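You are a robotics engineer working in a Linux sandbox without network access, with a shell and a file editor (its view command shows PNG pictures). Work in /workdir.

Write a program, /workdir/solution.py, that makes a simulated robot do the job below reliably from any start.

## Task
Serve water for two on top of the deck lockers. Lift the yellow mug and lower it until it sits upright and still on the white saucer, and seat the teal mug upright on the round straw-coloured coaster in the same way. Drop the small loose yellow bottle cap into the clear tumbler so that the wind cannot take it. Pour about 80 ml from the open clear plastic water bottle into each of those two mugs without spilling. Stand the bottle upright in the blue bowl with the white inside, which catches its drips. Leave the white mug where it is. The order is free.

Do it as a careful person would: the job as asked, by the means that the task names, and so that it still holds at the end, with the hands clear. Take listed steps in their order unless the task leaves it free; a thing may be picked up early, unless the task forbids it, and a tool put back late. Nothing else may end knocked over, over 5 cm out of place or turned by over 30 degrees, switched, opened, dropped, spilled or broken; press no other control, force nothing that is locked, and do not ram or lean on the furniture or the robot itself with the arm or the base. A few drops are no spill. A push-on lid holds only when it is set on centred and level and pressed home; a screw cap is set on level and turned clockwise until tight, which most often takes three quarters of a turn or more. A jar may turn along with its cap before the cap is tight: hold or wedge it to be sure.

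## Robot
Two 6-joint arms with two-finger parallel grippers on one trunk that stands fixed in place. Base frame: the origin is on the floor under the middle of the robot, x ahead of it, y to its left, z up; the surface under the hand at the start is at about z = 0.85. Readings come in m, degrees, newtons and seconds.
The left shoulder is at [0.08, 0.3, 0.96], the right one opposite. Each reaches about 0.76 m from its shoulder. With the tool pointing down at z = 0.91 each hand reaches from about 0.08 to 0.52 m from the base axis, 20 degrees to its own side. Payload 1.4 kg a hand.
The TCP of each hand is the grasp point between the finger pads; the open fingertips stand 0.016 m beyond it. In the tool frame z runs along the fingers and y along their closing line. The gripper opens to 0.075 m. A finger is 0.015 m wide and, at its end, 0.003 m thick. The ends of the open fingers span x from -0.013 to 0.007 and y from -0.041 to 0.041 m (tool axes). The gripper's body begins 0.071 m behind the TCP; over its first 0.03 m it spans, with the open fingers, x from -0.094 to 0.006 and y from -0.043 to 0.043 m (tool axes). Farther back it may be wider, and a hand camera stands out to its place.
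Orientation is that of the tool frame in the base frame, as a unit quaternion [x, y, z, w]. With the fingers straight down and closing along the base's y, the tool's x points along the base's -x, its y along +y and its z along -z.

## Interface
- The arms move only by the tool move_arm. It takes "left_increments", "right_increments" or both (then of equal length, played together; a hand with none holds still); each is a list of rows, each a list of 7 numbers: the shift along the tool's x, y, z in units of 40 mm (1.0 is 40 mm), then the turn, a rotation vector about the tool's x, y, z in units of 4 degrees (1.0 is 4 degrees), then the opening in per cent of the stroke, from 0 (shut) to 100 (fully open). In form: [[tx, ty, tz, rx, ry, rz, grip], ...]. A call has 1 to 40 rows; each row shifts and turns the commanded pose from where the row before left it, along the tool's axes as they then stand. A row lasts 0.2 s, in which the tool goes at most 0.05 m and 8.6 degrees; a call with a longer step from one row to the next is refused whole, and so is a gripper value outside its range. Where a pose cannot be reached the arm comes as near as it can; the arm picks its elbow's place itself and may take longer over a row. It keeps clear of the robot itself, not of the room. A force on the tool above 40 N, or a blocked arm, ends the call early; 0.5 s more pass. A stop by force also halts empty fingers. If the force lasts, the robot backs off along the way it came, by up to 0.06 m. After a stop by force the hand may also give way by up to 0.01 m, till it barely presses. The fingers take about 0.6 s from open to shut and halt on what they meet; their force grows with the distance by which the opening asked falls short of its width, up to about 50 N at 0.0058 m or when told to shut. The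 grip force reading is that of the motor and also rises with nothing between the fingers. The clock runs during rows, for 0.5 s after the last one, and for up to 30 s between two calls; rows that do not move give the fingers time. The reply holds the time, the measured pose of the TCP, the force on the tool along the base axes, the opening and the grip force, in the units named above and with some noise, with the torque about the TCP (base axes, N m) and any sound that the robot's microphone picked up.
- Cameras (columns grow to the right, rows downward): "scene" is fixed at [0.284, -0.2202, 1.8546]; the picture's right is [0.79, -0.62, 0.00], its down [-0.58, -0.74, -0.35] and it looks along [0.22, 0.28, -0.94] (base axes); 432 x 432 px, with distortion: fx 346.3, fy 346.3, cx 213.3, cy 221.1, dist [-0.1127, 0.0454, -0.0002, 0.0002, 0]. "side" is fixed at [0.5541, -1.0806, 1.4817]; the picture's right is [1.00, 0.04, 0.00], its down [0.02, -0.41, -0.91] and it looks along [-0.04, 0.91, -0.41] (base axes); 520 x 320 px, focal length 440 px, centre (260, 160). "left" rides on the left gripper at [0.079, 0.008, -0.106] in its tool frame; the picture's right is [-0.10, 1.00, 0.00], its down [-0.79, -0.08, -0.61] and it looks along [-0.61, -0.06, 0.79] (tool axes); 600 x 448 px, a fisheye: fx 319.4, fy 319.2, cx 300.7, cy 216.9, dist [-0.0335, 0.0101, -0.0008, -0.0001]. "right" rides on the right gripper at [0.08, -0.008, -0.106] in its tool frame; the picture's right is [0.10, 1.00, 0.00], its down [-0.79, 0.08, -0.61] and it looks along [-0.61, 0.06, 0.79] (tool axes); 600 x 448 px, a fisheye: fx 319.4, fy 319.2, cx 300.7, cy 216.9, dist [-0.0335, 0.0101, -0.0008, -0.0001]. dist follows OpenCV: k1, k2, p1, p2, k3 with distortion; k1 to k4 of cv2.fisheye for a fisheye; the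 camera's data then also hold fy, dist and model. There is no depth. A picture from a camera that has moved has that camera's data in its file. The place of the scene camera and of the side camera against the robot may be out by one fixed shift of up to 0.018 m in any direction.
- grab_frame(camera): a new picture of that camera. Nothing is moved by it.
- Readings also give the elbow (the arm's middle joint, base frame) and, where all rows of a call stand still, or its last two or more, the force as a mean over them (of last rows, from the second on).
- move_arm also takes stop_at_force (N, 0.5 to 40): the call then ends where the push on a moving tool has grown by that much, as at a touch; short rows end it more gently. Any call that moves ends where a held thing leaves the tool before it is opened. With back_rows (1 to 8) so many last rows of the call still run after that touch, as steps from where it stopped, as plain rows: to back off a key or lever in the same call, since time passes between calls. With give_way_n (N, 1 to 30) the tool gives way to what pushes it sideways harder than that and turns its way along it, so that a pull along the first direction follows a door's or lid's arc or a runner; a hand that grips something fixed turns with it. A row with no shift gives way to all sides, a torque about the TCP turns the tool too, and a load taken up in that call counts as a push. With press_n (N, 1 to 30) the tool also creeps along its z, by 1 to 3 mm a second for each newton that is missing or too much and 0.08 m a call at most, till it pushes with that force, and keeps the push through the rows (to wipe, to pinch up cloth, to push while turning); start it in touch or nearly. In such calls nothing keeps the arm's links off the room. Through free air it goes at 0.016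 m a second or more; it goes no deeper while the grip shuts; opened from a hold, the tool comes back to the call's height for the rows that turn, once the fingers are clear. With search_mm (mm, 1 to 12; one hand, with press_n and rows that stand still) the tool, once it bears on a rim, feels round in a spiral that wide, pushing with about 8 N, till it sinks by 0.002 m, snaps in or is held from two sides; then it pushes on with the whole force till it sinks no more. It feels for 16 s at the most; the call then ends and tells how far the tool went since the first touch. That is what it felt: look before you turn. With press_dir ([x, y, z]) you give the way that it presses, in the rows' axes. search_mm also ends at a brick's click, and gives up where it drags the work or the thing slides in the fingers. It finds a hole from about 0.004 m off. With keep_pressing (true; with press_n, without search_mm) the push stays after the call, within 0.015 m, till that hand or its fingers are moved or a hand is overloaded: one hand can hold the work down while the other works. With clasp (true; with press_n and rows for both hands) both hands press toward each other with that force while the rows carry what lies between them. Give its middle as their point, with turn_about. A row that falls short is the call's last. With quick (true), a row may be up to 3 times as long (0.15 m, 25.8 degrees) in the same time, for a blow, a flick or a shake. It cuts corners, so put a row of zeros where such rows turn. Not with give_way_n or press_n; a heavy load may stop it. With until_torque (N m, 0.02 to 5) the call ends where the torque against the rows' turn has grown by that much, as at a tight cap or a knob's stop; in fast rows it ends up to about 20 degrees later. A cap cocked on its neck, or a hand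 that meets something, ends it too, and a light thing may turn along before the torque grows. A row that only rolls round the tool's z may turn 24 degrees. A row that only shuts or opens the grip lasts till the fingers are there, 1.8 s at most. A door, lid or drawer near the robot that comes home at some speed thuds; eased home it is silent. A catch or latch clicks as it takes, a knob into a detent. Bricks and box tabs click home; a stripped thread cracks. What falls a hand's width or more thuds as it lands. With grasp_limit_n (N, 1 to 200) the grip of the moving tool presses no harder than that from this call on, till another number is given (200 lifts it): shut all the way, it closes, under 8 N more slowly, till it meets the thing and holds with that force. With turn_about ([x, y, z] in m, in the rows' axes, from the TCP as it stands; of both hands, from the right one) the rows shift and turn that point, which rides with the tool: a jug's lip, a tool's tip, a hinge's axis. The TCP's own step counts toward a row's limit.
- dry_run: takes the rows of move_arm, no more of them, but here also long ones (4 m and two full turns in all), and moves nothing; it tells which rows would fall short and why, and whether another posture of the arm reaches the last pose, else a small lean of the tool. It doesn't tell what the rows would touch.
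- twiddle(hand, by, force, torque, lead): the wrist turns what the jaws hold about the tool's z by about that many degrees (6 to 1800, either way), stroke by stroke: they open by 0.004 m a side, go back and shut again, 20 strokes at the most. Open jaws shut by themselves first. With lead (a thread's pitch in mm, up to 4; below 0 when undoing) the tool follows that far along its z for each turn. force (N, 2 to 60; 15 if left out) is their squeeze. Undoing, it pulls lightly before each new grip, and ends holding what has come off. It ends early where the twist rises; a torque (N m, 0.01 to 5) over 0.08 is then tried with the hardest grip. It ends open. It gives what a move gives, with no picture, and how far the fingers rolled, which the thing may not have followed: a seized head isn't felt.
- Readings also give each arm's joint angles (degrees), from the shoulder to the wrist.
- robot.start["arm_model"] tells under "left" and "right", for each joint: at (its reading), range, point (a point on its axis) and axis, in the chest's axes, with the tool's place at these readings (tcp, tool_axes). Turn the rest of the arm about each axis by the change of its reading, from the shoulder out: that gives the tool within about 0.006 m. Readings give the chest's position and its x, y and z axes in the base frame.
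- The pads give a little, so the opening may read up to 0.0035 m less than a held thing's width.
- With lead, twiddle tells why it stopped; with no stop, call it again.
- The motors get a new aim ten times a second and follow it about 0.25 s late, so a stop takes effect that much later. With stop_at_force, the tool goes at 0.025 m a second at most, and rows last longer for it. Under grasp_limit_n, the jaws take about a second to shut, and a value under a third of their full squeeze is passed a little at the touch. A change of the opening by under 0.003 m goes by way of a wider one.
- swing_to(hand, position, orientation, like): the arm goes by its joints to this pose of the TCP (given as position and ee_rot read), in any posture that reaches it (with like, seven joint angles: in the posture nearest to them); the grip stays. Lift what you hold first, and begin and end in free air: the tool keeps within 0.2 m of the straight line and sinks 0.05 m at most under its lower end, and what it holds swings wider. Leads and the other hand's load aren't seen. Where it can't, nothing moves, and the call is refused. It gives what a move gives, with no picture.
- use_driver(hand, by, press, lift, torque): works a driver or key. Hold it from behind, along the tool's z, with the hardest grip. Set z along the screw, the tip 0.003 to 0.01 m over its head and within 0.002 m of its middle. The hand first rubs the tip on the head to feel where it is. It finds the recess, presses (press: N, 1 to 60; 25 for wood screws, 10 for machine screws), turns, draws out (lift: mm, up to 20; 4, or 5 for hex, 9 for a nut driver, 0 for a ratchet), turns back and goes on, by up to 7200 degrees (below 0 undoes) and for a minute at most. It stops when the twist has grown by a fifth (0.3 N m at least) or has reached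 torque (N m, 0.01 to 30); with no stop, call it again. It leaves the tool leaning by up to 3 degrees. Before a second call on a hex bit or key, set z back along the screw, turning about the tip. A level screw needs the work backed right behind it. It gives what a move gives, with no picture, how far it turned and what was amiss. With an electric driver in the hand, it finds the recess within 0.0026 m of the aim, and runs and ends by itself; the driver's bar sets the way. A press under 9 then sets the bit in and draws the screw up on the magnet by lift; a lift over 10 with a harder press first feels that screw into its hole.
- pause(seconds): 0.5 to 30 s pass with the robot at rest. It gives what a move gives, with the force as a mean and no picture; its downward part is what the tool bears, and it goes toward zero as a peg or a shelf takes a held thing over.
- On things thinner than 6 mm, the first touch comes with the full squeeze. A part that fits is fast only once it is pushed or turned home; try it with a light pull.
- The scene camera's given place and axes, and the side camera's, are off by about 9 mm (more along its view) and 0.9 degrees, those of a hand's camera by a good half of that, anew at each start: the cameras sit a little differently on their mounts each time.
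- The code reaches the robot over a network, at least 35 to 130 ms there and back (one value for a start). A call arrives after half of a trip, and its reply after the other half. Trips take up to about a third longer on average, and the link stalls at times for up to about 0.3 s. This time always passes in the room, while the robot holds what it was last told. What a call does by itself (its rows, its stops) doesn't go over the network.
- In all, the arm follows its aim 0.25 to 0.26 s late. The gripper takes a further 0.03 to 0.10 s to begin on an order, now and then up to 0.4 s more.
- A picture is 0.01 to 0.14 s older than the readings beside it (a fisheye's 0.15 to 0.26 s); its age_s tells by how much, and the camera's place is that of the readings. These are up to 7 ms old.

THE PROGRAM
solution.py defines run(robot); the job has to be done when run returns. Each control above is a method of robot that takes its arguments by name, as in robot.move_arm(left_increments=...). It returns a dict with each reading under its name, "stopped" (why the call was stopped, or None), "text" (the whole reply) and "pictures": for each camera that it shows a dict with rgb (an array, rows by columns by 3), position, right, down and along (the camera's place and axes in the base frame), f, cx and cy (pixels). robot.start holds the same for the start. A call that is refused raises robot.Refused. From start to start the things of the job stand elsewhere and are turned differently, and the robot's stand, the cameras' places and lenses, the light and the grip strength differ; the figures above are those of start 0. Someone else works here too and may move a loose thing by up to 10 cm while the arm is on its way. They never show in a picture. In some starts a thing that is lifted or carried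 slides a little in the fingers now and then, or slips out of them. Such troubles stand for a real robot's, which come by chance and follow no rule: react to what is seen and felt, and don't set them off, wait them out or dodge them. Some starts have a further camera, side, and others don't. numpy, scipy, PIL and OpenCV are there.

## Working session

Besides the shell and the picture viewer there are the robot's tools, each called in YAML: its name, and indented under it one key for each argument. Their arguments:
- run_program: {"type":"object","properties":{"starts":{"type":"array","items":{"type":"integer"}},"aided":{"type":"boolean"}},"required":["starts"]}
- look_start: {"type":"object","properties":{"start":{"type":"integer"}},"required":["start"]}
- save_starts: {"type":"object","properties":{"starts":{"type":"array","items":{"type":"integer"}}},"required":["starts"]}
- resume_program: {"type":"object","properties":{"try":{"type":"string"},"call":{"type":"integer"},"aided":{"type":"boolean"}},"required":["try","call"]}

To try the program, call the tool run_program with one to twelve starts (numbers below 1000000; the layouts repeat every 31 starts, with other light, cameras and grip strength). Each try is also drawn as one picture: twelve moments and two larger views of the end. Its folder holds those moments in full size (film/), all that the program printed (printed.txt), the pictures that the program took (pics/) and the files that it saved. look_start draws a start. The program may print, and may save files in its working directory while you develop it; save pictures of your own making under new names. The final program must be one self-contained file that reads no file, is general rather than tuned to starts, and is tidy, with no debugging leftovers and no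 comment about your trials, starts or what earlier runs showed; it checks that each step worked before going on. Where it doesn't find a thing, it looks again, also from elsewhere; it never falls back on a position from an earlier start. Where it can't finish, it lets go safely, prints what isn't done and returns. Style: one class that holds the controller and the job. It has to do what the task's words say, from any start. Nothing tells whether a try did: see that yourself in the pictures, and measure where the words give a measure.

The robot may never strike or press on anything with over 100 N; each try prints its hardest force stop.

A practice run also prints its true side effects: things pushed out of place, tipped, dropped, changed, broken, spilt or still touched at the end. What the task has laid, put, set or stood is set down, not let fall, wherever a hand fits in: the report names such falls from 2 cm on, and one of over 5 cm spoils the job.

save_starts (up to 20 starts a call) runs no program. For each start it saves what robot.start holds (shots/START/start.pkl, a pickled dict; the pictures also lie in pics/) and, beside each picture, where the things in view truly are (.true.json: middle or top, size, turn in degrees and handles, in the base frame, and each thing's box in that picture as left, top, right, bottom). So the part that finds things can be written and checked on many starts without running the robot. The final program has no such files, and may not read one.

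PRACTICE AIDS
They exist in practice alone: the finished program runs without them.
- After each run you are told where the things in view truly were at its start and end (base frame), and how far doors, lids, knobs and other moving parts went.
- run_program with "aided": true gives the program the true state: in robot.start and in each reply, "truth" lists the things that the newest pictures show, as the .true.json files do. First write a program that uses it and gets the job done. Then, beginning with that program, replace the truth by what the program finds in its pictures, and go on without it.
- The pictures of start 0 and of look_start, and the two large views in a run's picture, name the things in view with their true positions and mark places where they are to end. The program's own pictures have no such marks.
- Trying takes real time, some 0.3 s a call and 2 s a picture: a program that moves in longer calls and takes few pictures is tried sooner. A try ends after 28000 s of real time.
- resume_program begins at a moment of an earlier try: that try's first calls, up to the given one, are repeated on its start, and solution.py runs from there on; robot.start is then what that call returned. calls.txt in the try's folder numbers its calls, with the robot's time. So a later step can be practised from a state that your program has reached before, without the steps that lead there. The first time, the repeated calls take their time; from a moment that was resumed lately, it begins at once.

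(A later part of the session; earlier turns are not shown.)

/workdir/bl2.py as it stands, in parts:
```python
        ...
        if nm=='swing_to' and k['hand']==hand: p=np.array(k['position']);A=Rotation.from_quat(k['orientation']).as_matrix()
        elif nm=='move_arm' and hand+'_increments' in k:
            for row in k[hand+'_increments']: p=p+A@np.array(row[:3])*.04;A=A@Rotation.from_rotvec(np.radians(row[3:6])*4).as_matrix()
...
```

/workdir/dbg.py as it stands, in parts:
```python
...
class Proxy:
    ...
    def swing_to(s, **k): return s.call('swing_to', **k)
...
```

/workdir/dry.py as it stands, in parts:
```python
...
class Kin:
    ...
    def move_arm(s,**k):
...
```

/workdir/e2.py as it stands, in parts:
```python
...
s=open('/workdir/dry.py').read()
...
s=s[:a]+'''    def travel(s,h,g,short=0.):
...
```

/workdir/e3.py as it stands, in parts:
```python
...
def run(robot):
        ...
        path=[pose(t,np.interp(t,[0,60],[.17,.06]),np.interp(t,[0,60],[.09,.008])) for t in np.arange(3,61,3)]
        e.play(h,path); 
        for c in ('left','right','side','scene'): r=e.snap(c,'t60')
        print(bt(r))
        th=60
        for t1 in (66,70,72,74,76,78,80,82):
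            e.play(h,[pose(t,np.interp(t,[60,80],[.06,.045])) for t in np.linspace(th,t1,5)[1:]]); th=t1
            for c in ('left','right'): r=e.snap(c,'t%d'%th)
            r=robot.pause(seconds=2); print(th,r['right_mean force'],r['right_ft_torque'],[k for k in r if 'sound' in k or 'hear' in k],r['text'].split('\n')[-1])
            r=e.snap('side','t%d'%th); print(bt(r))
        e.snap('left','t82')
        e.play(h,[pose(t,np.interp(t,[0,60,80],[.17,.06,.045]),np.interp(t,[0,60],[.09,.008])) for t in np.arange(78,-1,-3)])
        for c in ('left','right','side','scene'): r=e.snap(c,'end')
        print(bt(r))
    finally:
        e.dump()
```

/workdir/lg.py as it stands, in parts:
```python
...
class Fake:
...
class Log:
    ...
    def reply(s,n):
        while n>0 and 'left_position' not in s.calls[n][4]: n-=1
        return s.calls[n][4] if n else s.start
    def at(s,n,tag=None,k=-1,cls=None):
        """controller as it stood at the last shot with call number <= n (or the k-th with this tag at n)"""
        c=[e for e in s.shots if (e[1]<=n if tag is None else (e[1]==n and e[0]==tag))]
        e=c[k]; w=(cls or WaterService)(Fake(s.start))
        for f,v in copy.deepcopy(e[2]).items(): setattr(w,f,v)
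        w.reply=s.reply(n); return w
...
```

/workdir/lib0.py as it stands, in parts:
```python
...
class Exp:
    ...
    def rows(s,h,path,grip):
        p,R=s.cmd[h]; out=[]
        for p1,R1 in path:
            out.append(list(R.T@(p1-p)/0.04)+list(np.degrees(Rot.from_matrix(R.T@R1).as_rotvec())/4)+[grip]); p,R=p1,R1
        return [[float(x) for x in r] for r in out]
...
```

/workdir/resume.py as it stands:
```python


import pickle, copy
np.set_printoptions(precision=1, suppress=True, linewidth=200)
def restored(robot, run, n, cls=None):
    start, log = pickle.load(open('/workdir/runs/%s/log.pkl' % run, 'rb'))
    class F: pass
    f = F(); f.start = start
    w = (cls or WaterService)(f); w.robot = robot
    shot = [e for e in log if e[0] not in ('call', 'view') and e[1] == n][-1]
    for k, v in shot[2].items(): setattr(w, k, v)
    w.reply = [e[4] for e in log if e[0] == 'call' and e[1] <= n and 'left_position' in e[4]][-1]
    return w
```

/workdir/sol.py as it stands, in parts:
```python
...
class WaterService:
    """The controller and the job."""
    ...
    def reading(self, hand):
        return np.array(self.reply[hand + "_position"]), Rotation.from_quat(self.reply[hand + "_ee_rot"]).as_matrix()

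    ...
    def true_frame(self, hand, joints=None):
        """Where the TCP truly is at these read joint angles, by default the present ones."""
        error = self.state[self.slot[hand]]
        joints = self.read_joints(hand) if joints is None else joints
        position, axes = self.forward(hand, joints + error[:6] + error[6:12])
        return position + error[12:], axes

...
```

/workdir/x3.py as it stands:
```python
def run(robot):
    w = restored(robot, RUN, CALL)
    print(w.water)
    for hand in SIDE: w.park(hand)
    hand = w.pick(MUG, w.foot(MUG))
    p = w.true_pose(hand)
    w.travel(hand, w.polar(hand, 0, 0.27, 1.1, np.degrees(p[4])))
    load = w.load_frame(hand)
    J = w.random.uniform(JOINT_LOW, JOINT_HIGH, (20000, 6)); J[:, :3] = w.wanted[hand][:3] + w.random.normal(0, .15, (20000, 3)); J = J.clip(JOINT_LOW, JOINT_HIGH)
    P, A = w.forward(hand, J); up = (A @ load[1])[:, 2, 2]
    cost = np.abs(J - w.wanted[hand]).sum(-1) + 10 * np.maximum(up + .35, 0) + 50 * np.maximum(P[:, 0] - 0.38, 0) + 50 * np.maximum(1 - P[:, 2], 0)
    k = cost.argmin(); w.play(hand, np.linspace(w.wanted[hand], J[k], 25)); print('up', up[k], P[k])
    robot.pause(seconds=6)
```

View /workdir/v/a.png

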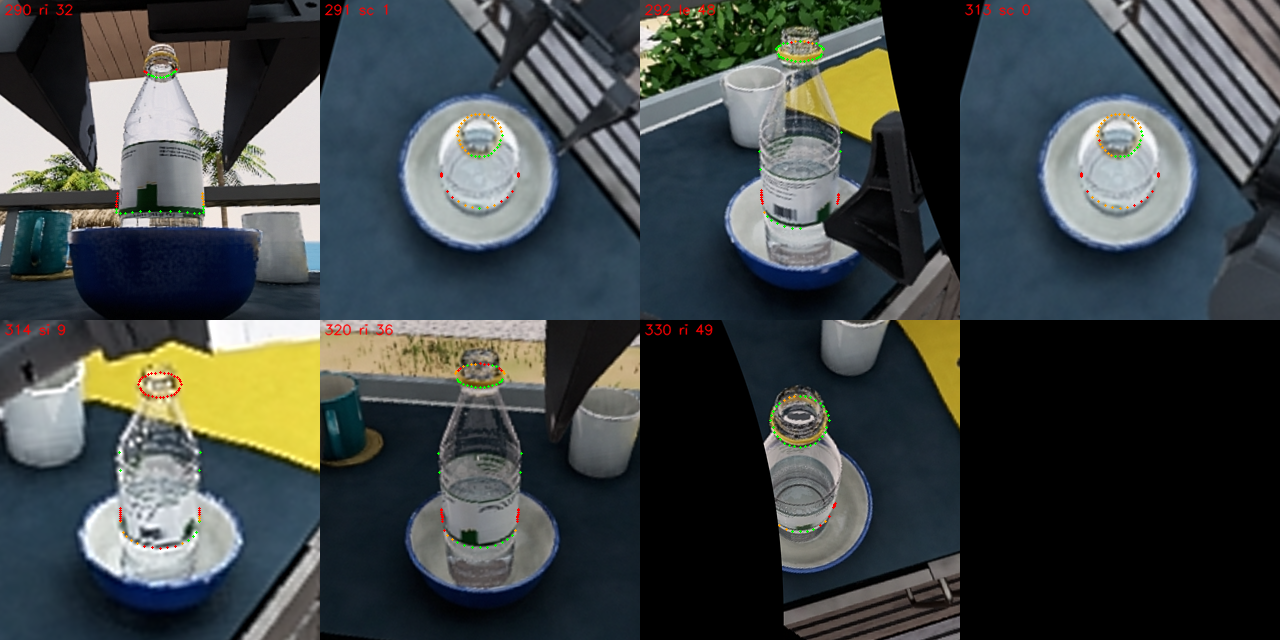

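```bash
cd /workdir; cat bl.py bl2.py; cat runs/020_start57/printed.txt | cut -c1-200; python - <<'E'
from lg import *
L=Log('020_start57')
for n,e in L.calls.items():
    if e[4].get('stopped'):
        k=e[3]; rows=[v for a,v in k.items() if 'increments' in a]
        print(n,e[2],len(rows[0]) if rows else '', e[4]['t']-L.reply(n-1)['t'], e[4]['text'][:330].replace('\n',' | '))
E
```

```text
"""bl.py run hand lo hi: commanded against measured for each move"""
from lg import *
L=Log(sys.argv[1]);hand=sys.argv[2];w=WaterService(Fake(L.start));p,A=w.reading(hand)
for n in sorted(L.calls):
    _,_,nm,k,r=L.calls[n]
    if nm=='swing_to' and k['hand']==hand: p=np.array(k['position']);A=Rotation.from_quat(k['orientation']).as_matrix()
    elif nm=='move_arm' and hand+'_increments' in k:
        rows=k[hand+'_increments'];path=[p]
        for row in rows: p=p+A@np.array(row[:3])*.04;A=A@Rotation.from_rotvec(np.radians(row[3:6])*4).as_matrix();path.append(p)
    else: continue
    if int(sys.argv[3])<=n<=int(sys.argv[4]):
        w.reply=r;q=w.reading(hand)[0];jc=w.inverse(hand,p,A)[0];j=w.read_joints(hand)
        print(n,nm[:4],len(rows),'at',q*1000,'R%.0f'%(1000*np.hypot(q[0]-.06,abs(q[1])-.3 if q[1]*SIDE[hand]>0 else abs(q[1])+.3)),'lead',(p-q)*1000,'dj',np.degrees(jc-j),'F',r[hand+'_wrist_force'],'W%.1f'%L.at(n).weight[hand],'v%.0f'%(np.linalg.norm(np.diff(path,axis=0),axis=1).max()*5000),'STOP' if r['stopped'] else '')
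from lg import *
rows_=[]
for run in sys.argv[1:]:
  L=Log(run)
  for hand in SIDE:
    w=WaterService(Fake(L.start));p,A=w.reading(hand);last=None;R=[]
    sh=[e for e in L.shots]
    for n in sorted(L.calls):
        _,_,nm,k,r=L.calls[n]
        if nm=='swing_to' and k['hand']==hand: p=np.array(k['position']);A=Rotation.from_quat(k['orientation']).as_matrix()
        elif nm=='move_arm' and hand+'_increments' in k:
            for row in k[hand+'_increments']: p=p+A@np.array(row[:3])*.04;A=A@Rotation.from_rotvec(np.radians(row[3:6])*4).as_matrix()
        else: continue
        w.reply=r;e=[x for x in sh if x[1]<=n]
        if not e: continue
        w.state=e[-1][2]['state'];q,B=w.reading(hand);t,T=w.true_frame(hand)
        ang=lambda X:np.degrees(np.linalg.norm(Rotation.from_matrix(A.T@X).as_rotvec()))
        cur=[n,np.linalg.norm(p-q)*1000,ang(B),np.linalg.norm(p-t)*1000,ang(T),(t-q)[2]*1000]
        if r['stopped'] and 'blocked' in r['stopped']: print('  STOP',run,hand,n,'before',np.array(last[1:]))
        elif nm=='move_arm': R.append(cur)
        last=cur
    R=np.array(R)
    if R[:,1].max()>40: print(run[:3],run[9:],hand[0],'max lead %.0f ang %.1f | true lead %.0f ang %.1f'%tuple(R[:,1:5].max(0)),'dz %.0f'%R[R[:,3].argmax(),5])
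190 s: the right arm stopped: stopped in row 10 (right hand): the arm was blocked; the commanded pose is now the measured one
425 s: the right arm stopped: stopped in row 2 (right hand): the arm was blocked; the commanded pose is now the measured one
651 s: the bottle does not show where it is believed to be
889 s: the right arm stopped: stopped in row 5 (right hand): the arm was blocked; the commanded pose is now the measured one
924 s: the right arm stopped: stopped in row 4 (right hand): the arm was blocked; the commanded pose is now the measured one
953 s: the right arm stopped: stopped in row 6 (right hand): the arm was blocked; the commanded pose is now the measured one
1076 s: the left arm stopped: stopped in row 9 (left hand): the held thing left the tool; the commanded pose is now the measured one
LIMIT
90 move_arm 10 3.0999999999999943 t: 189.6 | left_position: [0.2318, 0.5447, 1.1006] | left_ee_rot: [-0.445, 0.856, 0.124, 0.233] | left_wrist_force: [0.4, -0.4, 0.7] | left_ft_torque: [-0.06, 0.02, 0.01] | left_width: 0.0397 | left_gripper_force: 0.0 | left_joint angles: [-54.7, -7.2, 0.0, 85.7, 71.0, 90.4, 0.2] | left_elbow: [0.0515, 0.2906, 1.2218] | right_position: [0.6643, -
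183 move_arm 2 1.5 t: 419.1 | left_position: [0.5638, 0.1348, 1.018] | left_ee_rot: [-0.436, 0.746, -0.501, -0.049] | left_wrist_force: [1.1, 0.2, 0.1] | left_ft_torque: [0.01, 0.02, -0.03] | left_width: 0.0747 | left_gripper_force: 0.0 | left_joint angles: [0.9, 36.3, 0.0, 75.7, 30.8, 38.3, 79.9] | left_elbow: [0.2334, 0.2948, 1.1731] | right_position: [0.6105, -0
413 move_arm 5 2.199999999999932 t: 887.9 | left_position: [0.6531, -0.0187, 1.096] | left_ee_rot: [-0.472, 0.642, -0.578, 0.177] | left_wrist_force: [1.2, -0.2, 0.3] | left_ft_torque: [0.01, -0.04, 0.0] | left_width: 0.0747 | left_gripper_force: 0.1 | left_joint angles: [21.1, 42.4, 0.0, 63.1, 0.7, 75.0, 105.1] | left_elbow: [0.2449, 0.2296, 1.1556] | right_position: [0.744, -0
431 move_arm 4 5.899999999999977 t: 923.0 | left_position: [0.6254, -0.0417, 1.096] | left_ee_rot: [0.802, 0.211, 0.287, 0.479] | left_wrist_force: [0.1, -1.3, 0.6] | left_ft_torque: [0.02, -0.02, 0.01] | left_width: 0.0747 | left_gripper_force: 0.1 | left_joint angles: [31.7, 36.2, 0.0, 67.0, 9.4, 78.3, -111.1] | left_elbow: [0.2099, 0.2071, 1.1749] | right_position: [0.7402, -
445 move_arm 6 6.899999999999977 t: 952.3 | left_position: [0.5975, -0.0219, 1.0439] | left_ee_rot: [0.802, 0.322, 0.369, 0.342] | left_wrist_force: [0.0, -1.1, 0.5] | left_ft_torque: [-0.02, -0.03, -0.01] | left_width: 0.0747 | left_gripper_force: 0.1 | left_joint angles: [38.7, 35.2, 0.0, 74.9, 10.7, 105.4, -106.3] | left_elbow: [0.1958, 0.1906, 1.176] | right_position: [0.741
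513 move_arm 9 5.699999999999818 t: 1075.1 | left_position: [0.7176, 0.0638, 1.0772] | left_ee_rot: [0.125, 0.736, -0.116, 0.655] | left_wrist_force: [5.5, -2.8, 1.3] | left_ft_torque: [-0.01, 0.01, -0.01] | left_width: 0.0 | left_gripper_force: 40.1 | left_joint angles: [19.7, 47.0, 0.0, 54.9, -5.2, 89.9, 0.4] | left_elbow: [0.2585, 0.2271, 1.1396] | right_position: [0.6059, -0
```

```bash
cd /workdir; for r in "88 100" "178 186" "405 414" "424 432" "440 446"; do python bl.py 020_start57 right $r | sed 's/  */ /g'; echo; done; python bl2.py 020_start57 020_start35 020_start48 020_start65 020_start68 020_start69 020_start71 020_start72 2>&1 | cut -c1-120
```

```text
88 move 7 at [ 667.3 -267.7 965.8] R608 lead [ 1.4 -1.4 -4.4] dj [-0.1 0.6 -0.7 1. -0.1 -0.3] F [-5.2, -0.5, 0.6] W0.0 v43 
89 move 7 at [ 667.8 -267.3 966.3] R609 lead [ 0.9 -1.8 -4.9] dj [-0.1 0.6 -0.4 0.4 -0.2 -0.1] F [-3.6, 0.3, 0.3] W0.0 v0 
90 move 10 at [ 664.3 -267. 968.4] R605 lead [11.5 0.9 80.8] dj [-0. -3.4 -2.1 -7.2 -0. 0.2] F [-1.7, 0.4, -1.1] W0.0 v92 STOP
91 swin 10 at [ 665.2 -267.1 972.4] R606 lead [ 9.9 0.9 51.1] dj [ 0.1 -1.7 -1.3 -5.6 -0.2 -0.1] F [-2.2, 0.2, -2.3] W4.6 v92 
98 move 10 at [ 576.9 -239.6 988.3] R520 lead [ 5.9 0.3 50.8] dj [-0.1 -2.5 -0.6 -5.9 0.4 -0.4] F [4.1, 0.9, -4.7] W4.6 v88 

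181 move 3 at [616.9 -17.8 983.7] R624 lead [ 6.6 3.1 37.2] dj [ 0.1 -0.8 -0.6 -5.3 -0.5 -1.8] F [2.4, 0.9, -1.7] W3.8 v14 
182 move 2 at [617.1 -17.4 984.9] R625 lead [ 6.3 3.2 41.4] dj [ 0.2 -1.2 -0.8 -5.1 -0.5 -1.6] F [2.3, 1.0, -2.3] W3.8 v27 
183 move 2 at [610.5 -20.2 959.3] R618 lead [12.7 6.2 71.2] dj [ 0.2 -2.1 -1.4 -8.8 -1. -2.5] F [0.6, 0.1, -0.6] W3.8 v21 STOP
184 swin 2 at [611.2 -20.4 961.8] R618 lead [ 8.9 4.2 44.3] dj [-0. -1.5 -1.2 -4.4 -0.1 -1.1] F [-1.7, -0.7, -4.6] W3.8 v21 
185 move 24 at [ 611.2 -9.7 1021.9] R623 lead [ 6.6 1.1 31.8] dj [-0.3 -0.7 -1.3 -4.1 0.9 0.2] F [-11.3, -3.2, -3.9] W3.8 v163 

406 move 6 at [ 744.9 -169.5 1008.4] R697 lead [ 7.6 1.5 35.6] dj [-0.2 -0.8 -0.7 -5.3 0.6 0.8] F [-0.6, 1.1, -1.3] W3.2 v22 
410 move 4 at [ 745.1 -168.2 1005.9] R698 lead [ 8.7 2.5 39.5] dj [-0.1 -0.5 -1.5 -5.1 0.5 0.5] F [-7.1, -1.7, -2.9] W3.2 v8 
411 move 2 at [ 748.3 -168.3 997.1] R701 lead [ 8.3 3. 43.8] dj [-0.1 -0.9 -1.5 -5. 0.7 0.7] F [-4.4, -1.3, -3.2] W3.2 v27 
412 move 2 at [ 748.4 -167.9 998.7] R701 lead [ 7.9 3. 45.6] dj [-0.1 -1.1 -1.4 -5.2 0.9 0.8] F [-8.9, -1.9, -4.4] W3.2 v17 
413 move 5 at [ 744. -169.4 972.7] R696 lead [12.7 4.6 58.5] dj [-0.1 -1.4 -0.9 -8.6 0.8 1.3] F [0.0, 1.1, -1.1] W3.2 v22 STOP
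414 swin 5 at [ 744. -169. 974.5] R696 lead [ 7.6 2.2 41.2] dj [-0.1 -1.4 -0.9 -4.2 0.4 0.8] F [2.0, -0.2, -2.1] W3.2 v22 

426 move 6 at [ 747.5 -168.7 985.1] R700 lead [ 4.5 3.9 60.6] dj [ 0.1 -3. -0.5 -5.1 0.7 0.5] F [7.8, 1.6, -3.7] W3.2 v68 
427 move 2 at [ 746.5 -167.2 996.4] R699 lead [ 3.4 3.9 62.7] dj [ 0.1 -3.1 -0.7 -4.9 0.7 0.5] F [9.3, 2.2, -2.9] W3.3 v68 
431 move 4 at [ 740.2 -169.6 973.8] R693 lead [11.5 7.2 86.1] dj [ 0.1 -3. -2.6 -7.3 1.1 1. ] F [0.4, -0.1, -0.9] W3.3 v6 STOP
432 swin 4 at [ 740.1 -169.2 975.4] R693 lead [ 7.9 2.2 41.3] dj [-0. -1.4 -1. -4.1 0.3 0.7] F [1.3, -0.3, -3.8] W3.3 v6 

445 move 6 at [ 741.6 -169.3 973.4] R694 lead [11. 6.4 73.2] dj [ 0.2 -2.5 -2.1 -6.5 0.7 0.6] F [-2.1, -0.7, -0.6] W3.3 v66 STOP
446 swin 6 at [ 741.9 -169.2 975.2] R694 lead [ 7.5 2.5 41.2] dj [ 0. -1.5 -0.9 -4. 0.1 0.6] F [-6.5, -2.3, -3.9] W3.3 v66 

020 57 l max lead 66 ang 10.5 | true lead 73 ang 13.4 dz -10
  STOP 020_start57 right 90 before [  5.3   0.7  27.9   6.7 -26.7]
  STOP 020_start57 right 183 before [ 42.    7.5  78.7  14.7 -36.7]
  STOP 020_start57 right 413 before [ 46.4   7.7  76.   15.1 -30.2]
  STOP 020_start57 right 431 before [ 62.9   8.8  93.   15.9 -29.8]
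  STOP 020_start57 right 445 before [ 42.2   6.5  70.7  14.  -29.3]
020 57 r max lead 63 ang 9.1 | true lead 93 ang 16.1 dz -30
020 35 l max lead 51 ang 8.0 | true lead 72 ang 13.3 dz -22
020 35 r max lead 54 ang 8.8 | true lead 52 ang 7.4 dz 4
020 48 l max lead 59 ang 8.3 | true lead 60 ang 9.3 dz -2
020 48 r max lead 57 ang 9.0 | true lead 59 ang 9.5 dz -1
020 65 r max lead 51 ang 8.8 | true lead 57 ang 9.4 dz -5
020 68 l max lead 50 ang 7.3 | true lead 47 ang 6.6 dz 3
020 68 r max lead 65 ang 9.3 | true lead 60 ang 8.4 dz 6
020 69 l max lead 42 ang 6.8 | true lead 56 ang 10.6 dz -14
020 69 r max lead 55 ang 8.7 | true lead 54 ang 8.0 dz 3
020 71 l max lead 53 ang 7.9 | true lead 56 ang 8.8 dz -6
020 71 r max lead 61 ang 8.7 | true lead 44 ang 7.8 dz 20
020 72 l max lead 47 ang 6.9 | true lead 66 ang 11.6 dz -19
020 72 r max lead 53 ang 8.7 | true lead 45 ang 7.9 dz 12
```

```bash
cd /workdir; cat > t.py <<'E'
from lg import *
L=Log('020_start57');hand='right';w=WaterService(Fake(L.start));p,A=w.reading(hand)
for n in sorted(L.calls):
    _,_,nm,k,r=L.calls[n]
    p0,A0=p,A
    if nm=='swing_to' and k['hand']==hand: p=np.array(k['position']);A=Rotation.from_quat(k['orientation']).as_matrix()
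    elif nm=='move_arm' and hand+'_increments' in k:
        for row in k[hand+'_increments']: p=p+A@np.array(row[:3])*.04;A=A@Rotation.from_rotvec(np.radians(row[3:6])*4).as_matrix()
    else: continue
    w.state=L.at(n).state if n>20 else w.state
    w.reply=L.reply(n-1);t0,T0=w.true_frame(hand)
    w.reply=r;t,T=w.true_frame(hand)
    ang=lambda X,Y:np.degrees(np.linalg.norm(Rotation.from_matrix(X.T@Y).as_rotvec()))
    if np.linalg.norm(p-t)>0.068 or r['stopped']:
        print(n,nm[:4],len(k.get(hand+'_increments',[])),'cmd moved',(p-p0)*1000,'%.1f'%ang(A,A0),'arm moved %.0f'%(1000*np.linalg.norm(t-t0)),'| lead to old %.0f %.1f'%(1000*np.linalg.norm(p-t0),ang(A,T0)),'lead %.0f %.1f'%(1000*np.linalg.norm(p-t),ang(A,T)),'STOP' if r['stopped'] else '')
print(np.degrees(w.state[w.slot[hand]][:12]),w.state[w.slot[hand]][12:]*1000)
E
OMP_NUM_THREADS=1 python t.py | sed 's/  */ /g' | cut -c1-150
```

```text
90 move 10 cmd moved [ 7.1 3. 87.8] 10.0 arm moved 5 | lead to old 110 16.2 lead 107 19.4 STOP
91 swin 0 cmd moved [ -0.7 -0.1 -25.7] 3.4 arm moved 4 | lead to old 82 16.0 lead 78 15.4 
98 move 10 cmd moved [-92.4 26.9 15.6] 16.7 arm moved 93 | lead to old 139 23.4 lead 81 15.1 
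121 move 40 cmd moved [0. 0. 0.] 0.0 arm moved 9 | lead to old 65 14.5 lead 73 15.6 
122 move 9 cmd moved [0. 0. 0.] 0.0 arm moved 0 | lead to old 73 15.6 lead 73 15.6 
125 move 40 cmd moved [0. 0. 0.] 0.0 arm moved 1 | lead to old 74 15.8 lead 74 15.8 
126 move 9 cmd moved [0. 0. 0.] 0.0 arm moved 0 | lead to old 74 15.8 lead 74 15.6 
129 move 40 cmd moved [0. 0. 0.] 0.0 arm moved 1 | lead to old 74 15.7 lead 74 15.6 
130 move 9 cmd moved [0. 0. 0.] 0.0 arm moved 0 | lead to old 74 15.6 lead 73 15.6 
133 move 40 cmd moved [0. 0. 0.] 0.0 arm moved 2 | lead to old 74 15.7 lead 73 15.2 
134 move 9 cmd moved [0. 0. 0.] 0.0 arm moved 0 | lead to old 73 15.2 lead 72 15.2 
137 move 40 cmd moved [0. 0. 0.] 0.0 arm moved 1 | lead to old 72 14.9 lead 72 15.1 
138 move 9 cmd moved [0. 0. 0.] 0.0 arm moved 0 | lead to old 72 15.1 lead 71 14.9 
181 move 3 cmd moved [ 0.4 -2.5 8.3] 3.7 arm moved 4 | lead to old 76 15.1 lead 75 14.4 
182 move 2 cmd moved [-0.1 0.5 5.3] 0.7 arm moved 1 | lead to old 80 15.0 lead 79 14.7 
183 move 2 cmd moved [-0.2 0.2 4.2] 0.4 arm moved 26 | lead to old 83 15.1 lead 107 19.9 STOP
184 swin 0 cmd moved [ -3.1 -2.2 -24.4] 5.0 arm moved 3 | lead to old 83 15.2 lead 80 14.7 
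193 move 11 cmd moved [ 14. -38.9 54. ] 28.3 arm moved 54 | lead to old 120 31.6 lead 83 13.8 
196 move 9 cmd moved [-63.3 10.8 -16.3] 18.2 arm moved 68 | lead to old 106 24.4 lead 83 16.1 
197 move 2 cmd moved [-2.8 -0.4 4.5] 0.5 arm moved 9 | lead to old 88 16.5 lead 79 15.4 
221 move 40 cmd moved [-0. 0. -0.5] 0.1 arm moved 3 | lead to old 67 14.4 lead 68 14.7 
260 move 2 cmd moved [-1.3 -2.6 -0.1] 0.3 arm moved 2 | lead to old 68 15.0 lead 68 14.7 
261 move 2 cmd moved [-0.5 -1.3 1.1] 0.2 arm moved 2 | lead to old 70 14.8 lead 69 14.8 
266 move 3 cmd moved [ 1.4 -0.2 1.2] 1.8 arm moved 3 | lead to old 70 14.6 lead 69 14.3 
288 move 24 cmd moved [ 8.9 4.7 35.1] 59.7 arm moved 22 | lead to old 93 67.5 lead 72 14.0 
309 move 2 cmd moved [-0. -0.2 5.5] 0.6 arm moved 1 | lead to old 71 12.7 lead 71 12.7 
310 move 2 cmd moved [-0.4 0.3 5.3] 0.6 arm moved 1 | lead to old 76 13.2 lead 75 13.1 
315 move 3 cmd moved [ 1.9 -7.7 7.1] 4.0 arm moved 9 | lead to old 91 15.3 lead 86 14.1 
316 move 2 cmd moved [-0.7 -0.8 6.3] 0.5 arm moved 10 | lead to old 92 14.5 lead 82 13.6 
317 move 2 cmd moved [ 0.5 0.6 -2.5] 0.5 arm moved 1 | lead to old 80 13.1 lead 81 13.5 
318 move 2 cmd moved [ 0.6 0.7 -1.4] 0.2 arm moved 1 | lead to old 80 13.3 lead 79 13.2 
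323 move 3 cmd moved [-1.3 -0. -1.9] 0.4 arm moved 1 | lead to old 79 14.1 lead 78 13.9 
324 move 2 cmd moved [-0.7 -0.4 -5.1] 0.2 arm moved 3 | lead to old 73 13.8 lead 76 13.8 
325 move 2 cmd moved [-0.2 -0. -2.1] 0.1 arm moved 1 | lead to old 74 13.7 lead 74 13.7 
389 move 10 cmd moved [ 8.7 4.6 65.6] 6.7 arm moved 16 | lead to old 86 12.2 lead 70 13.7 
390 move 2 cmd moved [-0.2 -0.1 -1.1] 0.2 arm moved 0 | lead to old 69 13.5 lead 69 13.5 
394 move 4 cmd moved [-2.2 -0.4 5.4] 1.0 arm moved 6 | lead to old 75 12.8 lead 70 14.0 
395 move 2 cmd moved [1. 0.6 8.8] 1.1 arm moved 8 | lead to old 79 15.0 lead 71 14.1 
401 move 9 cmd moved [ 87.2 -15.9 9.2] 8.4 arm moved 88 | lead to old 111 12.1 lead 69 12.7 
410 move 4 cmd moved [1.4 2.4 1.4] 0.9 arm moved 3 | lead to old 67 14.7 lead 70 14.5 
411 move 2 cmd moved [ 2.8 0.4 -4.5] 0.4 arm moved 9 | lead to old 65 14.7 lead 74 14.8 
412 move 2 cmd moved [-0.3 0.4 3.4] 0.4 arm moved 2 | lead to old 78 15.2 lead 76 15.1 
413 move 5 cmd moved [ 0.4 0.1 -13.1] 0.0 arm moved 26 | lead to old 63 15.1 lead 88 18.3 STOP
414 swin 0 cmd moved [ -5.2 -2. -15.5] 4.3 arm moved 2 | lead to old 73 14.1 lead 71 14.0 
426 move 6 cmd moved [ 0.4 2. 30. ] 4.2 arm moved 11 | lead to old 100 17.7 lead 90 15.8 
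427 move 2 cmd moved [-2.1 1.4 13.4] 1.7 arm moved 11 | lead to old 104 17.3 lead 93 15.9 
431 move 4 cmd moved [1.9 0.9 0.7] 0.2 arm moved 23 | lead to old 94 15.9 lead 115 20.1 STOP
432 swin 0 cmd moved [ -3.7 -4.5 -43.1] 6.3 arm moved 2 | lead to old 72 14.1 lead 71 14.0 
445 move 6 cmd moved [ 4.6 4.1 29.9] 4.7 arm moved 2 | lead to old 100 17.5 lead 102 17.9 STOP
446 swin 0 cmd moved [ -3.2 -3.8 -30.3] 4.5 arm moved 2 | lead to old 72 13.5 lead 70 13.4 
458 move 10 cmd moved [-103.9 -45.5 20.2] 6.2 arm moved 109 | lead to old 149 18.9 lead 83 15.4 
459 move 2 cmd moved [-1.8 -1.8 11.7] 1.5 arm moved 13 | lead to old 95 16.8 lead 82 15.5 
464 move 5 cmd moved [ 8.9 2. -11. ] 9.6 arm moved 7 | lead to old 76 10.4 lead 69 13.6 
468 move 5 cmd moved [-2.4 2.1 -1.9] 1.9 arm moved 4 | lead to old 65 15.1 lead 68 14.0 
[ 0.2 1. -0.7 6.1 0.5 -3.4 0. -0. -0. -0. 0. -0. ] [24.2 2.7 -2.6]
```

```bash
cd /workdir; cp solution.py bak/solution_020.py; cat mkx.sh; cat > solution.py <<'E'
import numpy as np
from scipy.spatial.transform import Rotation as R
np.set_printoptions(precision=1,suppress=True)
def run(robot):
    S={'r':robot.start}
    def rd(): r=S['r']; return np.array(r['right_position']),R.from_quat(r['right_ee_rot']).as_matrix()
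    p0,A0=rd()
    def show(tag):
        q,B=rd(); p,A=S['c']
        print(tag,'z%.0f'%(q[2]*1000),'lead %.0f %.1f'%((p-q)[2]*1000,np.degrees(np.linalg.norm(R.from_matrix(B.T@A).as_rotvec()))),'STOP '+S['r']['stopped'][11:18] if S['r']['stopped'] else '')
        return bool(S['r']['stopped'])
    def pitched(A,deg): return R.from_rotvec(np.radians(-deg)*np.cross([0,0,1],A[:,2])/np.linalg.norm(A[:2,2])).as_matrix()@A
    def swing(dz,deg,tag='swing',rel=False):
        p,A=S['c'] if rel else (p0,A0)
        S['c']=p+[0,0,dz/1000],pitched(A,deg)
        S['r']=robot.swing_to(hand='right',position=S['c'][0].tolist(),orientation=R.from_matrix(S['c'][1]).as_quat().tolist(),like=S['r']['right_joint angles'])
        return show(tag)
    def rows(tag,steps):
        out=[]
        for dz,deg in steps:
            p,A=S['c'];B=pitched(A,deg)
            out.append(np.r_[A.T@[0,0,dz/1000]/.04,R.from_matrix(A.T@B).as_rotvec()/np.radians(4),0].tolist());S['c']=p+[0,0,dz/1000],B
        S['r']=robot.move_arm(right_increments=out)
        return show(tag)
    def reset():
        swing(60,8,'  ');swing(140,9,'  ');swing(110,9,'  reset')
    swing(50,7);swing(110,9)
    rows('A still10',[(0,0)]*10)
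    reset();rows('A2 still10',[(0,0)]*10)
    for i in range(8):
        if rows('B nudge+still',[(4,0),(0,0)]): break
    reset()
    for i in range(8):
        if rows('C nudge',[(4,0)]): break
    else: rows('C still',[(0,0)]*5)
    reset()
    for i in range(7):
        if swing(4,0,'D swing',True): break
    else: rows('D still',[(0,0)]*5)
    reset();rows('E slow',[(1,0)]*35)
    reset()
    for i in range(7):
        if rows('F pitch up',[(0,.7),(0,0)]): break
    reset()
    for i in range(8):
        if rows('G up, pitch down',[(4,-.5),(0,0)]): break
    reset()
    for i in range(5):
        if rows('H down',[(-4,0),(0,0)]): break
    reset();rows('I fast',[(10,0)]*4);rows('I still',[(0,0)]*5)
E
python -c "import solution"
```

```text
(cat sol.py resume.py; echo "RUN, CALL, MUG = '$1', $2, '$3'"; cat x3.py) > solution.py
```

resume_program:
  try: "020_start57"
  call: 89
  aided: true

```text
start 57: the program ran to its end; ended at 257 s after 59 calls; force stops 0; side effects: picnic water is still touched; picture: runs/021_start57/film.png
truly, at the start (base frame, m): mug middle [0.482, -0.104, 0.894], turned 157.0 degrees; woven coaster middle [0.749, -0.132, 0.852], turned 81.0 degrees; lid middle [0.481, 0.17, 0.856], turned 0.0 degrees; deck tumbler middle [0.438, 0.034, 0.896], turned 2.0 degrees; mug middle [0.649, 0.2, 0.894], turned 4.0 degrees; saucer middle [0.721, 0.02, 0.86], turned -174.0 degrees; picnic water bottle middle [0.677, -0.266, 0.956], turned -45.0 degrees; bowl middle [0.453, -0.487, 0.879], turned 40.0 degrees; picnic mat middle [0.579, 0.479, 0.852]; mug middle [0.75, -0.52, 0.894], turned 0.0 degrees; game locker door middle [0.369, -0.345, 0.47], turned to 0.0 degrees (shut 0.0, open 95.0)
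truly, at the end (base frame, m): mug middle [0.482, -0.104, 0.894], turned 157.0 degrees; woven coaster middle [0.749, -0.132, 0.852], turned 81.0 degrees; lid middle [0.439, 0.031, 0.868], turned -16.0 degrees; deck tumbler middle [0.438, 0.034, 0.896], turned 2.0 degrees; mug middle [0.563, 0.058, 0.894], turned -22.0 degrees; saucer middle [0.721, 0.02, 0.86], turned -174.0 degrees; picnic water bottle middle [0.665, -0.268, 1.006], turned -46.0 degrees; bowl middle [0.453, -0.487, 0.879], turned 40.0 degrees; mug middle [0.75, -0.52, 0.894], turned 0.0 degrees; picnic mat middle [0.579, 0.479, 0.852]
truly, parts that move: game locker door turns from 0 (shut) to 95 (open) degrees: 0 at the start, 0 to 0 on the way, 0 at the end; towel locker door turns from 0 (shut) to 95 (open) degrees: 0 at the start, 0 to 0 on the way, 0 at the end
swing z970 lead 46 6.8 
swing z1013 lead 63 9.4 
A still10 z982 lead 94 15.5 STOP row 10 
   z986 lead 40 7.8 
   z1045 lead 62 9.4 
  reset z1040 lead 36 7.1 
A2 still10 z1003 lead 73 14.0 STOP row 10 
B nudge+still z1003 lead 77 14.2 
B nudge+still z1000 lead 84 14.9 
B nudge+still z1004 lead 84 14.8 
B nudge+still z1006 lead 86 15.1 
B nudge+still z1009 lead 87 15.1 
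B nudge+still z1011 lead 89 15.3 
B nudge+still z1016 lead 88 15.3 
B nudge+still z1018 lead 90 15.4 
   z984 lead 42 7.8 
   z1044 lead 62 9.2 
  reset z1037 lead 39 7.6 
C nudge z1035 lead 45 7.7 
C nudge z1033 lead 51 8.2 
C nudge z1035 lead 53 8.4 
C nudge z1038 lead 54 8.3 
C nudge z1042 lead 54 8.5 
C nudge z1008 lead 92 15.1 STOP row 1 (
   z983 lead 43 8.1 
   z1045 lead 61 9.3 
  reset z1036 lead 40 7.7 
D swing z1036 lead 44 7.7 
D swing z1036 lead 48 7.7 
D swing z1035 lead 54 8.4 
D swing z1037 lead 55 8.5 
D swing z1039 lead 57 8.6 
D swing z1040 lead 60 9.0 
D swing z1043 lead 62 9.1 
D still z1010 lead 94 15.3 STOP row 5 (
   z983 lead 43 8.0 
   z1044 lead 62 9.2 
  reset z1038 lead 38 7.2 
E slow z1015 lead 96 15.3 STOP row 35 
   z982 lead 44 8.0 
   z1046 lead 60 9.1 
  reset z1037 lead 39 7.4 
F pitch up z1000 lead 76 14.5 STOP row 2 (
   z984 lead 42 8.0 
   z1044 lead 62 9.1 
  reset z1035 lead 41 7.5 
G up, pitch down z1033 lead 47 7.8 
G up, pitch down z1032 lead 52 8.3 
G up, pitch down z1036 lead 52 8.2 
G up, pitch down z1003 lead 89 14.8 STOP row 2 (
   z984 lead 43 8.0 
   z1043 lead 63 9.3 
  reset z1035 lead 41 7.6 
H down z995 lead 77 14.5 STOP row 2 (
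   z984 lead 42 8.0 
   z1045 lead 61 9.3 
  reset z1035 lead 41 7.6 
I fast z1018 lead 98 15.7 STOP row 4 (
I still z1017 lead 99 15.7
```

```bash
cd /workdir; cp bak/solution_020.py solution.py; cat > t.py <<'E'
from lg import *
L=Log('020_start57');hand='right';w=WaterService(Fake(L.start));p,A=w.reading(hand)
for n in (88,120,180,310,412): s=L.at(n).state[w.slot[hand]]; print(n,np.degrees(s[:6]),np.degrees(s[6:12]),s[12:]*1000)
st=L.at(412).state.copy(); st[w.slot[hand].start+6:w.slot[hand].start+12]=0; w.state=st
for n in sorted(L.calls):
    _,_,nm,k,r=L.calls[n]
    p0,A0=p,A
    if nm=='swing_to' and k['hand']==hand: p=np.array(k['position']);A=Rotation.from_quat(k['orientation']).as_matrix()
    elif nm=='move_arm' and hand+'_increments' in k:
        for row in k[hand+'_increments']: p=p+A@np.array(row[:3])*.04;A=A@Rotation.from_rotvec(np.radians(row[3:6])*4).as_matrix()
    else: continue
    w.reply=L.reply(n-1);t0,T0=w.true_frame(hand);q0,B0=w.reading(hand)
    if r['stopped']: t,T,q,B=t0,T0,q0,B0
    else: w.reply=r;t,T=w.true_frame(hand);q,B=w.reading(hand)
    ang=lambda X,Y:np.degrees(np.linalg.norm(Rotation.from_matrix(X.T@Y).as_rotvec()))
    if nm=='move_arm' and (ang(A,T)>13.5 or r['stopped']):
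        print(n,len(k.get(hand+'_increments',[])),'moved %.0f'%(1000*np.linalg.norm(t-t0)),'true %.0f %.1f'%(1000*np.linalg.norm(p-t),ang(A,T)),'read %.0f %.1f'%(1000*np.linalg.norm(p-q),ang(A,B)),'F',r['right_wrist_force'],r['right_ft_torque'],'STOP' if r['stopped'] else '')
E
OMP_NUM_THREADS=1 python t.py | sed 's/  */ /g' | cut -c1-150
```

```text
88 [ 0.4 -0.1 0.8 5. -0.3 -3.4] [ 0.1 -0. -0.2 0.4 0.4 -0.1] [27.8 4.1 -2.1]
120 [ 0.4 0.3 0.4 5.2 -0.1 -3.3] [-0. 0. 0. 0.6 0.1 0.3] [26.3 2.9 -1.5]
180 [ 0.1 0.5 0.2 5.4 0.4 -3.4] [-0. 0.2 0.2 1. 0.1 0.1] [26.4 3.3 -2. ]
310 [-0. 0.7 -0.2 5.9 0.7 -3.5] [-0.3 -0.2 -0.3 0.1 0.1 1. ] [25.7 3.4 -2.6]
412 [ 0.2 1. -0.6 6.1 0.5 -3.5] [ 0.2 -0.4 -0.2 1.1 0.2 -0.2] [24.4 2.6 -2.5]
90 10 moved 0 true 116 16.8 read 83 9.4 F [-1.7, 0.4, -1.1] [0.03, 0.2, -0.01] STOP
98 10 moved 93 true 82 15.3 read 51 9.1 F [4.1, 0.9, -4.7] [0.02, 0.08, -0.06] 
106 24 moved 24 true 61 13.9 read 35 6.9 F [-0.3, -0.7, -1.7] [0.09, 0.06, 0.09] 
107 2 moved 7 true 64 14.3 read 38 7.3 F [-1.2, -1.2, -3.1] [0.11, 0.05, 0.01] 
108 2 moved 1 true 65 14.5 read 40 7.5 F [-1.9, -1.3, -3.3] [0.07, 0.03, 0.05] 
109 2 moved 0 true 66 14.7 read 41 7.7 F [-3.3, -2.3, -2.8] [0.13, 0.01, 0.07] 
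112 3 moved 1 true 66 14.7 read 41 7.7 F [-2.5, -1.1, -3.5] [0.1, 0.04, -0.01] 
113 2 moved 2 true 67 14.8 read 43 7.8 F [-3.9, -1.5, -2.9] [0.06, 0.02, 0.03] 
114 2 moved 3 true 67 14.7 read 41 7.7 F [-2.4, -1.3, -5.2] [0.14, -0.01, 0.01] 
115 2 moved 1 true 66 14.6 read 40 7.6 F [-2.2, 0.2, -3.4] [0.1, 0.0, 0.0] 
118 3 moved 1 true 66 14.6 read 40 7.6 F [-1.0, 0.5, -3.8] [0.09, 0.02, -0.02] 
119 2 moved 0 true 65 14.6 read 39 7.6 F [1.1, 0.8, -2.5] [0.09, 0.03, 0.01] 
120 2 moved 1 true 65 14.5 read 39 7.5 F [1.6, 1.5, -3.0] [0.08, 0.06, -0.02] 
121 40 moved 9 true 73 15.7 read 48 8.4 F [-1.0, 0.5, -7.6] [0.06, -0.08, -0.03] 
122 9 moved 0 true 73 15.7 read 48 8.4 F [-0.1, 0.2, -8.5] [0.04, -0.08, -0.01] 
125 40 moved 1 true 73 15.7 read 48 8.4 F [1.1, 1.2, -6.2] [0.04, 0.02, 0.03] 
126 9 moved 0 true 73 15.5 read 48 8.3 F [1.1, 0.8, -7.0] [0.02, 0.0, -0.03] 
129 40 moved 1 true 73 15.5 read 47 8.2 F [1.2, 0.3, -6.8] [0.04, -0.06, 0.02] 
130 9 moved 0 true 72 15.4 read 47 8.2 F [0.8, 1.3, -7.5] [0.06, -0.08, 0.01] 
133 40 moved 2 true 71 15.0 read 45 7.8 F [1.1, 1.0, -7.0] [0.03, -0.04, -0.02] 
134 9 moved 0 true 71 14.9 read 45 7.7 F [2.6, 1.4, -6.7] [0.04, -0.1, 0.0] 
137 40 moved 1 true 71 15.1 read 45 7.9 F [0.9, 1.4, -7.6] [0.03, -0.07, 0.02] 
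138 9 moved 0 true 70 14.9 read 45 7.7 F [1.9, 0.4, -8.1] [0.04, -0.08, 0.0] 
141 40 moved 2 true 66 14.0 read 40 6.8 F [0.6, 1.2, -6.6] [0.02, -0.06, 0.05] 
142 9 moved 0 true 66 13.9 read 40 6.7 F [0.8, 0.7, -6.3] [0.05, -0.09, 0.03] 
147 40 moved 3 true 65 14.3 read 39 7.0 F [1.1, 0.9, -5.7] [0.07, -0.04, 0.05] 
148 9 moved 1 true 65 14.1 read 39 6.9 F [0.7, 1.7, -5.2] [0.09, -0.06, -0.02] 
151 40 moved 1 true 65 14.1 read 39 6.9 F [1.4, 1.3, -6.5] [0.03, -0.05, 0.04] 
152 9 moved 0 true 65 14.1 read 39 6.9 F [0.8, 0.6, -6.0] [-0.02, -0.04, -0.01] 
155 40 moved 2 true 66 14.4 read 40 7.2 F [0.8, 2.3, -6.3] [0.06, -0.01, -0.03] 
156 9 moved 0 true 66 14.3 read 40 7.1 F [1.5, 0.5, -6.6] [0.06, -0.04, -0.03] 
182 2 moved 1 true 73 13.6 read 42 7.5 F [2.3, 1.0, -2.3] [0.06, 0.13, -0.04] 
183 2 moved 0 true 77 13.9 read 46 7.8 F [0.6, 0.1, -0.6] [0.07, -0.06, -0.01] STOP
193 11 moved 55 true 83 13.8 read 50 7.7 F [9.8, 3.1, -3.0] [-0.04, 0.05, 0.01] 
196 9 moved 68 true 81 15.6 read 49 7.9 F [5.9, 2.1, -2.9] [-0.06, 0.04, 0.03] 
197 2 moved 9 true 77 14.9 read 44 7.2 F [4.5, 1.9, -2.6] [-0.01, 0.01, 0.04] 
207 2 moved 1 true 61 13.8 read 33 5.1 F [0.4, 0.5, -3.4] [0.06, 0.03, 0.05] 
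208 2 moved 1 true 65 14.4 read 37 5.7 F [3.9, 2.7, -5.4] [0.08, 0.06, 0.01] 
213 3 moved 6 true 65 14.7 read 37 6.0 F [3.5, 3.6, -4.7] [-0.01, 0.08, -0.03] 
214 2 moved 2 true 66 14.7 read 37 6.1 F [4.6, 4.3, -4.7] [0.01, 0.09, 0.01] 
215 40 moved 2 true 66 14.2 read 38 5.6 F [1.6, 2.0, -6.1] [0.11, -0.01, 0.01] 
216 9 moved 0 true 66 14.2 read 37 5.6 F [0.7, 1.3, -4.9] [0.09, -0.02, -0.03] 
221 40 moved 3 true 67 14.5 read 39 5.9 F [-1.6, -0.8, -6.2] [0.11, 0.0, -0.01] 
222 9 moved 0 true 67 14.5 read 39 5.9 F [-0.8, 0.1, -5.3] [0.11, -0.01, -0.02] 
225 40 moved 3 true 64 13.9 read 35 5.2 F [1.3, 1.4, -5.1] [0.08, 0.0, 0.01] 
226 9 moved 0 true 64 13.9 read 35 5.2 F [1.4, 1.2, -5.1] [0.08, 0.01, 0.03] 
231 2 moved 4 true 64 13.7 read 35 5.2 F [-0.5, -0.2, -5.1] [0.1, -0.04, -0.01] 
232 2 moved 1 true 65 13.9 read 36 5.4 F [-1.0, -0.2, -5.3] [0.13, 0.01, 0.0] 
233 2 moved 4 true 63 13.7 read 34 5.2 F [1.1, 0.5, -4.3] [0.08, 0.09, 0.0] 
236 3 moved 5 true 64 13.8 read 34 5.3 F [2.1, 1.4, -6.1] [0.11, 0.0, 0.06] 
237 2 moved 2 true 63 13.8 read 33 5.2 F [4.3, 2.9, -4.6] [0.06, 0.05, 0.04] 
238 2 moved 3 true 64 13.7 read 34 5.2 F [3.4, 2.7, -5.3] [0.08, -0.01, 0.05] 
243 3 moved 2 true 64 13.7 read 34 5.1 F [3.7, 4.2, -4.0] [0.05, 0.05, 0.04] 
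244 40 moved 5 true 66 14.1 read 37 5.4 F [1.5, 2.4, -6.7] [0.1, 0.0, 0.0] 
245 9 moved 0 true 65 14.0 read 36 5.3 F [1.4, 0.7, -6.9] [0.1, -0.06, -0.04] 
248 40 moved 1 true 65 13.9 read 35 5.3 F [1.4, 3.2, -5.7] [0.16, 0.0, -0.02] 
249 9 moved 0 true 64 13.9 read 35 5.3 F [1.3, 2.7, -5.1] [0.08, -0.01, 0.0] 
254 2 moved 2 true 65 14.1 read 36 5.5 F [-0.4, -0.9, -5.6] [0.12, -0.07, 0.04] 
255 2 moved 4 true 62 13.7 read 33 5.1 F [-0.6, -0.1, -4.5] [0.13, 0.01, 0.02] 
259 3 moved 2 true 65 14.2 read 35 5.7 F [7.0, 6.9, -4.6] [-0.04, 0.13, -0.01] 
260 2 moved 2 true 66 14.3 read 36 5.8 F [3.0, 4.7, -3.7] [-0.01, 0.07, 0.02] 
261 2 moved 2 true 66 14.3 read 36 5.9 F [3.6, 3.9, -4.1] [0.02, 0.05, 0.0] 
266 3 moved 3 true 66 14.0 read 37 5.5 F [0.0, -0.4, -5.1] [0.12, 0.03, 0.05] 
267 2 moved 6 true 63 13.7 read 33 5.1 F [-1.0, -0.8, -4.9] [0.12, -0.03, 0.07] 
270 40 moved 8 true 63 13.6 read 34 5.1 F [-0.5, 0.9, -5.1] [0.11, 0.0, 0.0] 
271 9 moved 0 true 63 13.6 read 34 5.1 F [1.7, 0.7, -5.3] [0.09, -0.01, -0.02] 
274 40 moved 2 true 65 14.0 read 36 5.5 F [0.4, 0.2, -5.4] [0.09, -0.01, 0.02] 
275 9 moved 0 true 65 14.0 read 36 5.5 F [1.9, 1.0, -4.9] [0.1, -0.04, 0.02] 
278 40 moved 2 true 63 13.7 read 34 5.2 F [0.8, 1.7, -5.6] [0.07, 0.01, -0.03] 
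279 9 moved 0 true 63 13.7 read 33 5.2 F [0.4, 1.7, -4.1] [0.12, -0.02, -0.02] 
288 24 moved 22 true 71 13.9 read 38 6.2 F [5.2, 3.5, -2.3] [-0.03, 0.01, -0.04] 
310 2 moved 1 true 78 13.6 read 48 7.4 F [1.5, 0.8, -4.6] [0.08, 0.03, 0.0] 
315 3 moved 9 true 80 13.5 read 50 7.3 F [3.8, 2.6, -3.9] [0.1, 0.13, 0.02] 
389 10 moved 16 true 72 13.8 read 43 7.2 F [0.5, 0.1, -7.0] [-0.07, -0.16, 0.01] 
390 2 moved 0 true 70 13.6 read 42 7.0 F [0.4, -0.7, -5.6] [-0.09, -0.13, 0.01] 
394 4 moved 6 true 71 14.0 read 43 7.3 F [0.4, -0.4, -6.7] [-0.09, -0.11, 0.0] 
395 2 moved 8 true 72 14.1 read 44 7.5 F [0.0, 0.1, -6.4] [-0.07, -0.16, -0.04] 
401 9 moved 88 true 70 13.6 read 40 6.4 F [-9.5, -2.2, -5.3] [-0.09, -0.16, 0.0] 
406 6 moved 13 true 69 13.6 read 36 6.7 F [-0.6, 1.1, -1.3] [-0.16, 0.01, -0.01] 
410 4 moved 3 true 73 14.0 read 41 7.1 F [-7.1, -1.7, -2.9] [-0.14, -0.06, 0.01] 
411 2 moved 9 true 77 14.3 read 45 7.5 F [-4.4, -1.3, -3.2] [-0.11, 0.05, 0.0] 
412 2 moved 2 true 79 14.5 read 46 7.7 F [-8.9, -1.9, -4.4] [-0.08, -0.04, 0.03] 
413 5 moved 0 true 66 14.5 read 34 7.7 F [0.0, 1.1, -1.1] [-0.07, -0.1, 0.0] STOP
426 6 moved 11 true 94 15.4 read 61 8.7 F [7.8, 1.6, -3.7] [-0.09, 0.0, -0.06] 
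427 2 moved 11 true 96 15.5 read 63 8.8 F [9.3, 2.2, -2.9] [-0.13, 0.0, -0.04] 
431 4 moved 0 true 97 15.4 read 64 8.6 F [0.4, -0.1, -0.9] [-0.07, -0.05, -0.06] STOP
445 6 moved 0 true 104 17.4 read 73 11.0 F [-2.1, -0.7, -0.6] [-0.06, 0.12, -0.03] STOP
458 10 moved 109 true 84 15.2 read 53 8.4 F [5.9, 0.7, -4.3] [-0.13, 0.02, 0.0] 
459 2 moved 13 true 83 15.3 read 52 8.5 F [4.9, 1.8, -4.7] [-0.13, 0.04, -0.05] 
468 5 moved 4 true 67 13.5 read 37 6.6 F [2.0, 0.1, -1.7] [-0.17, 0.0, -0.02] 
```

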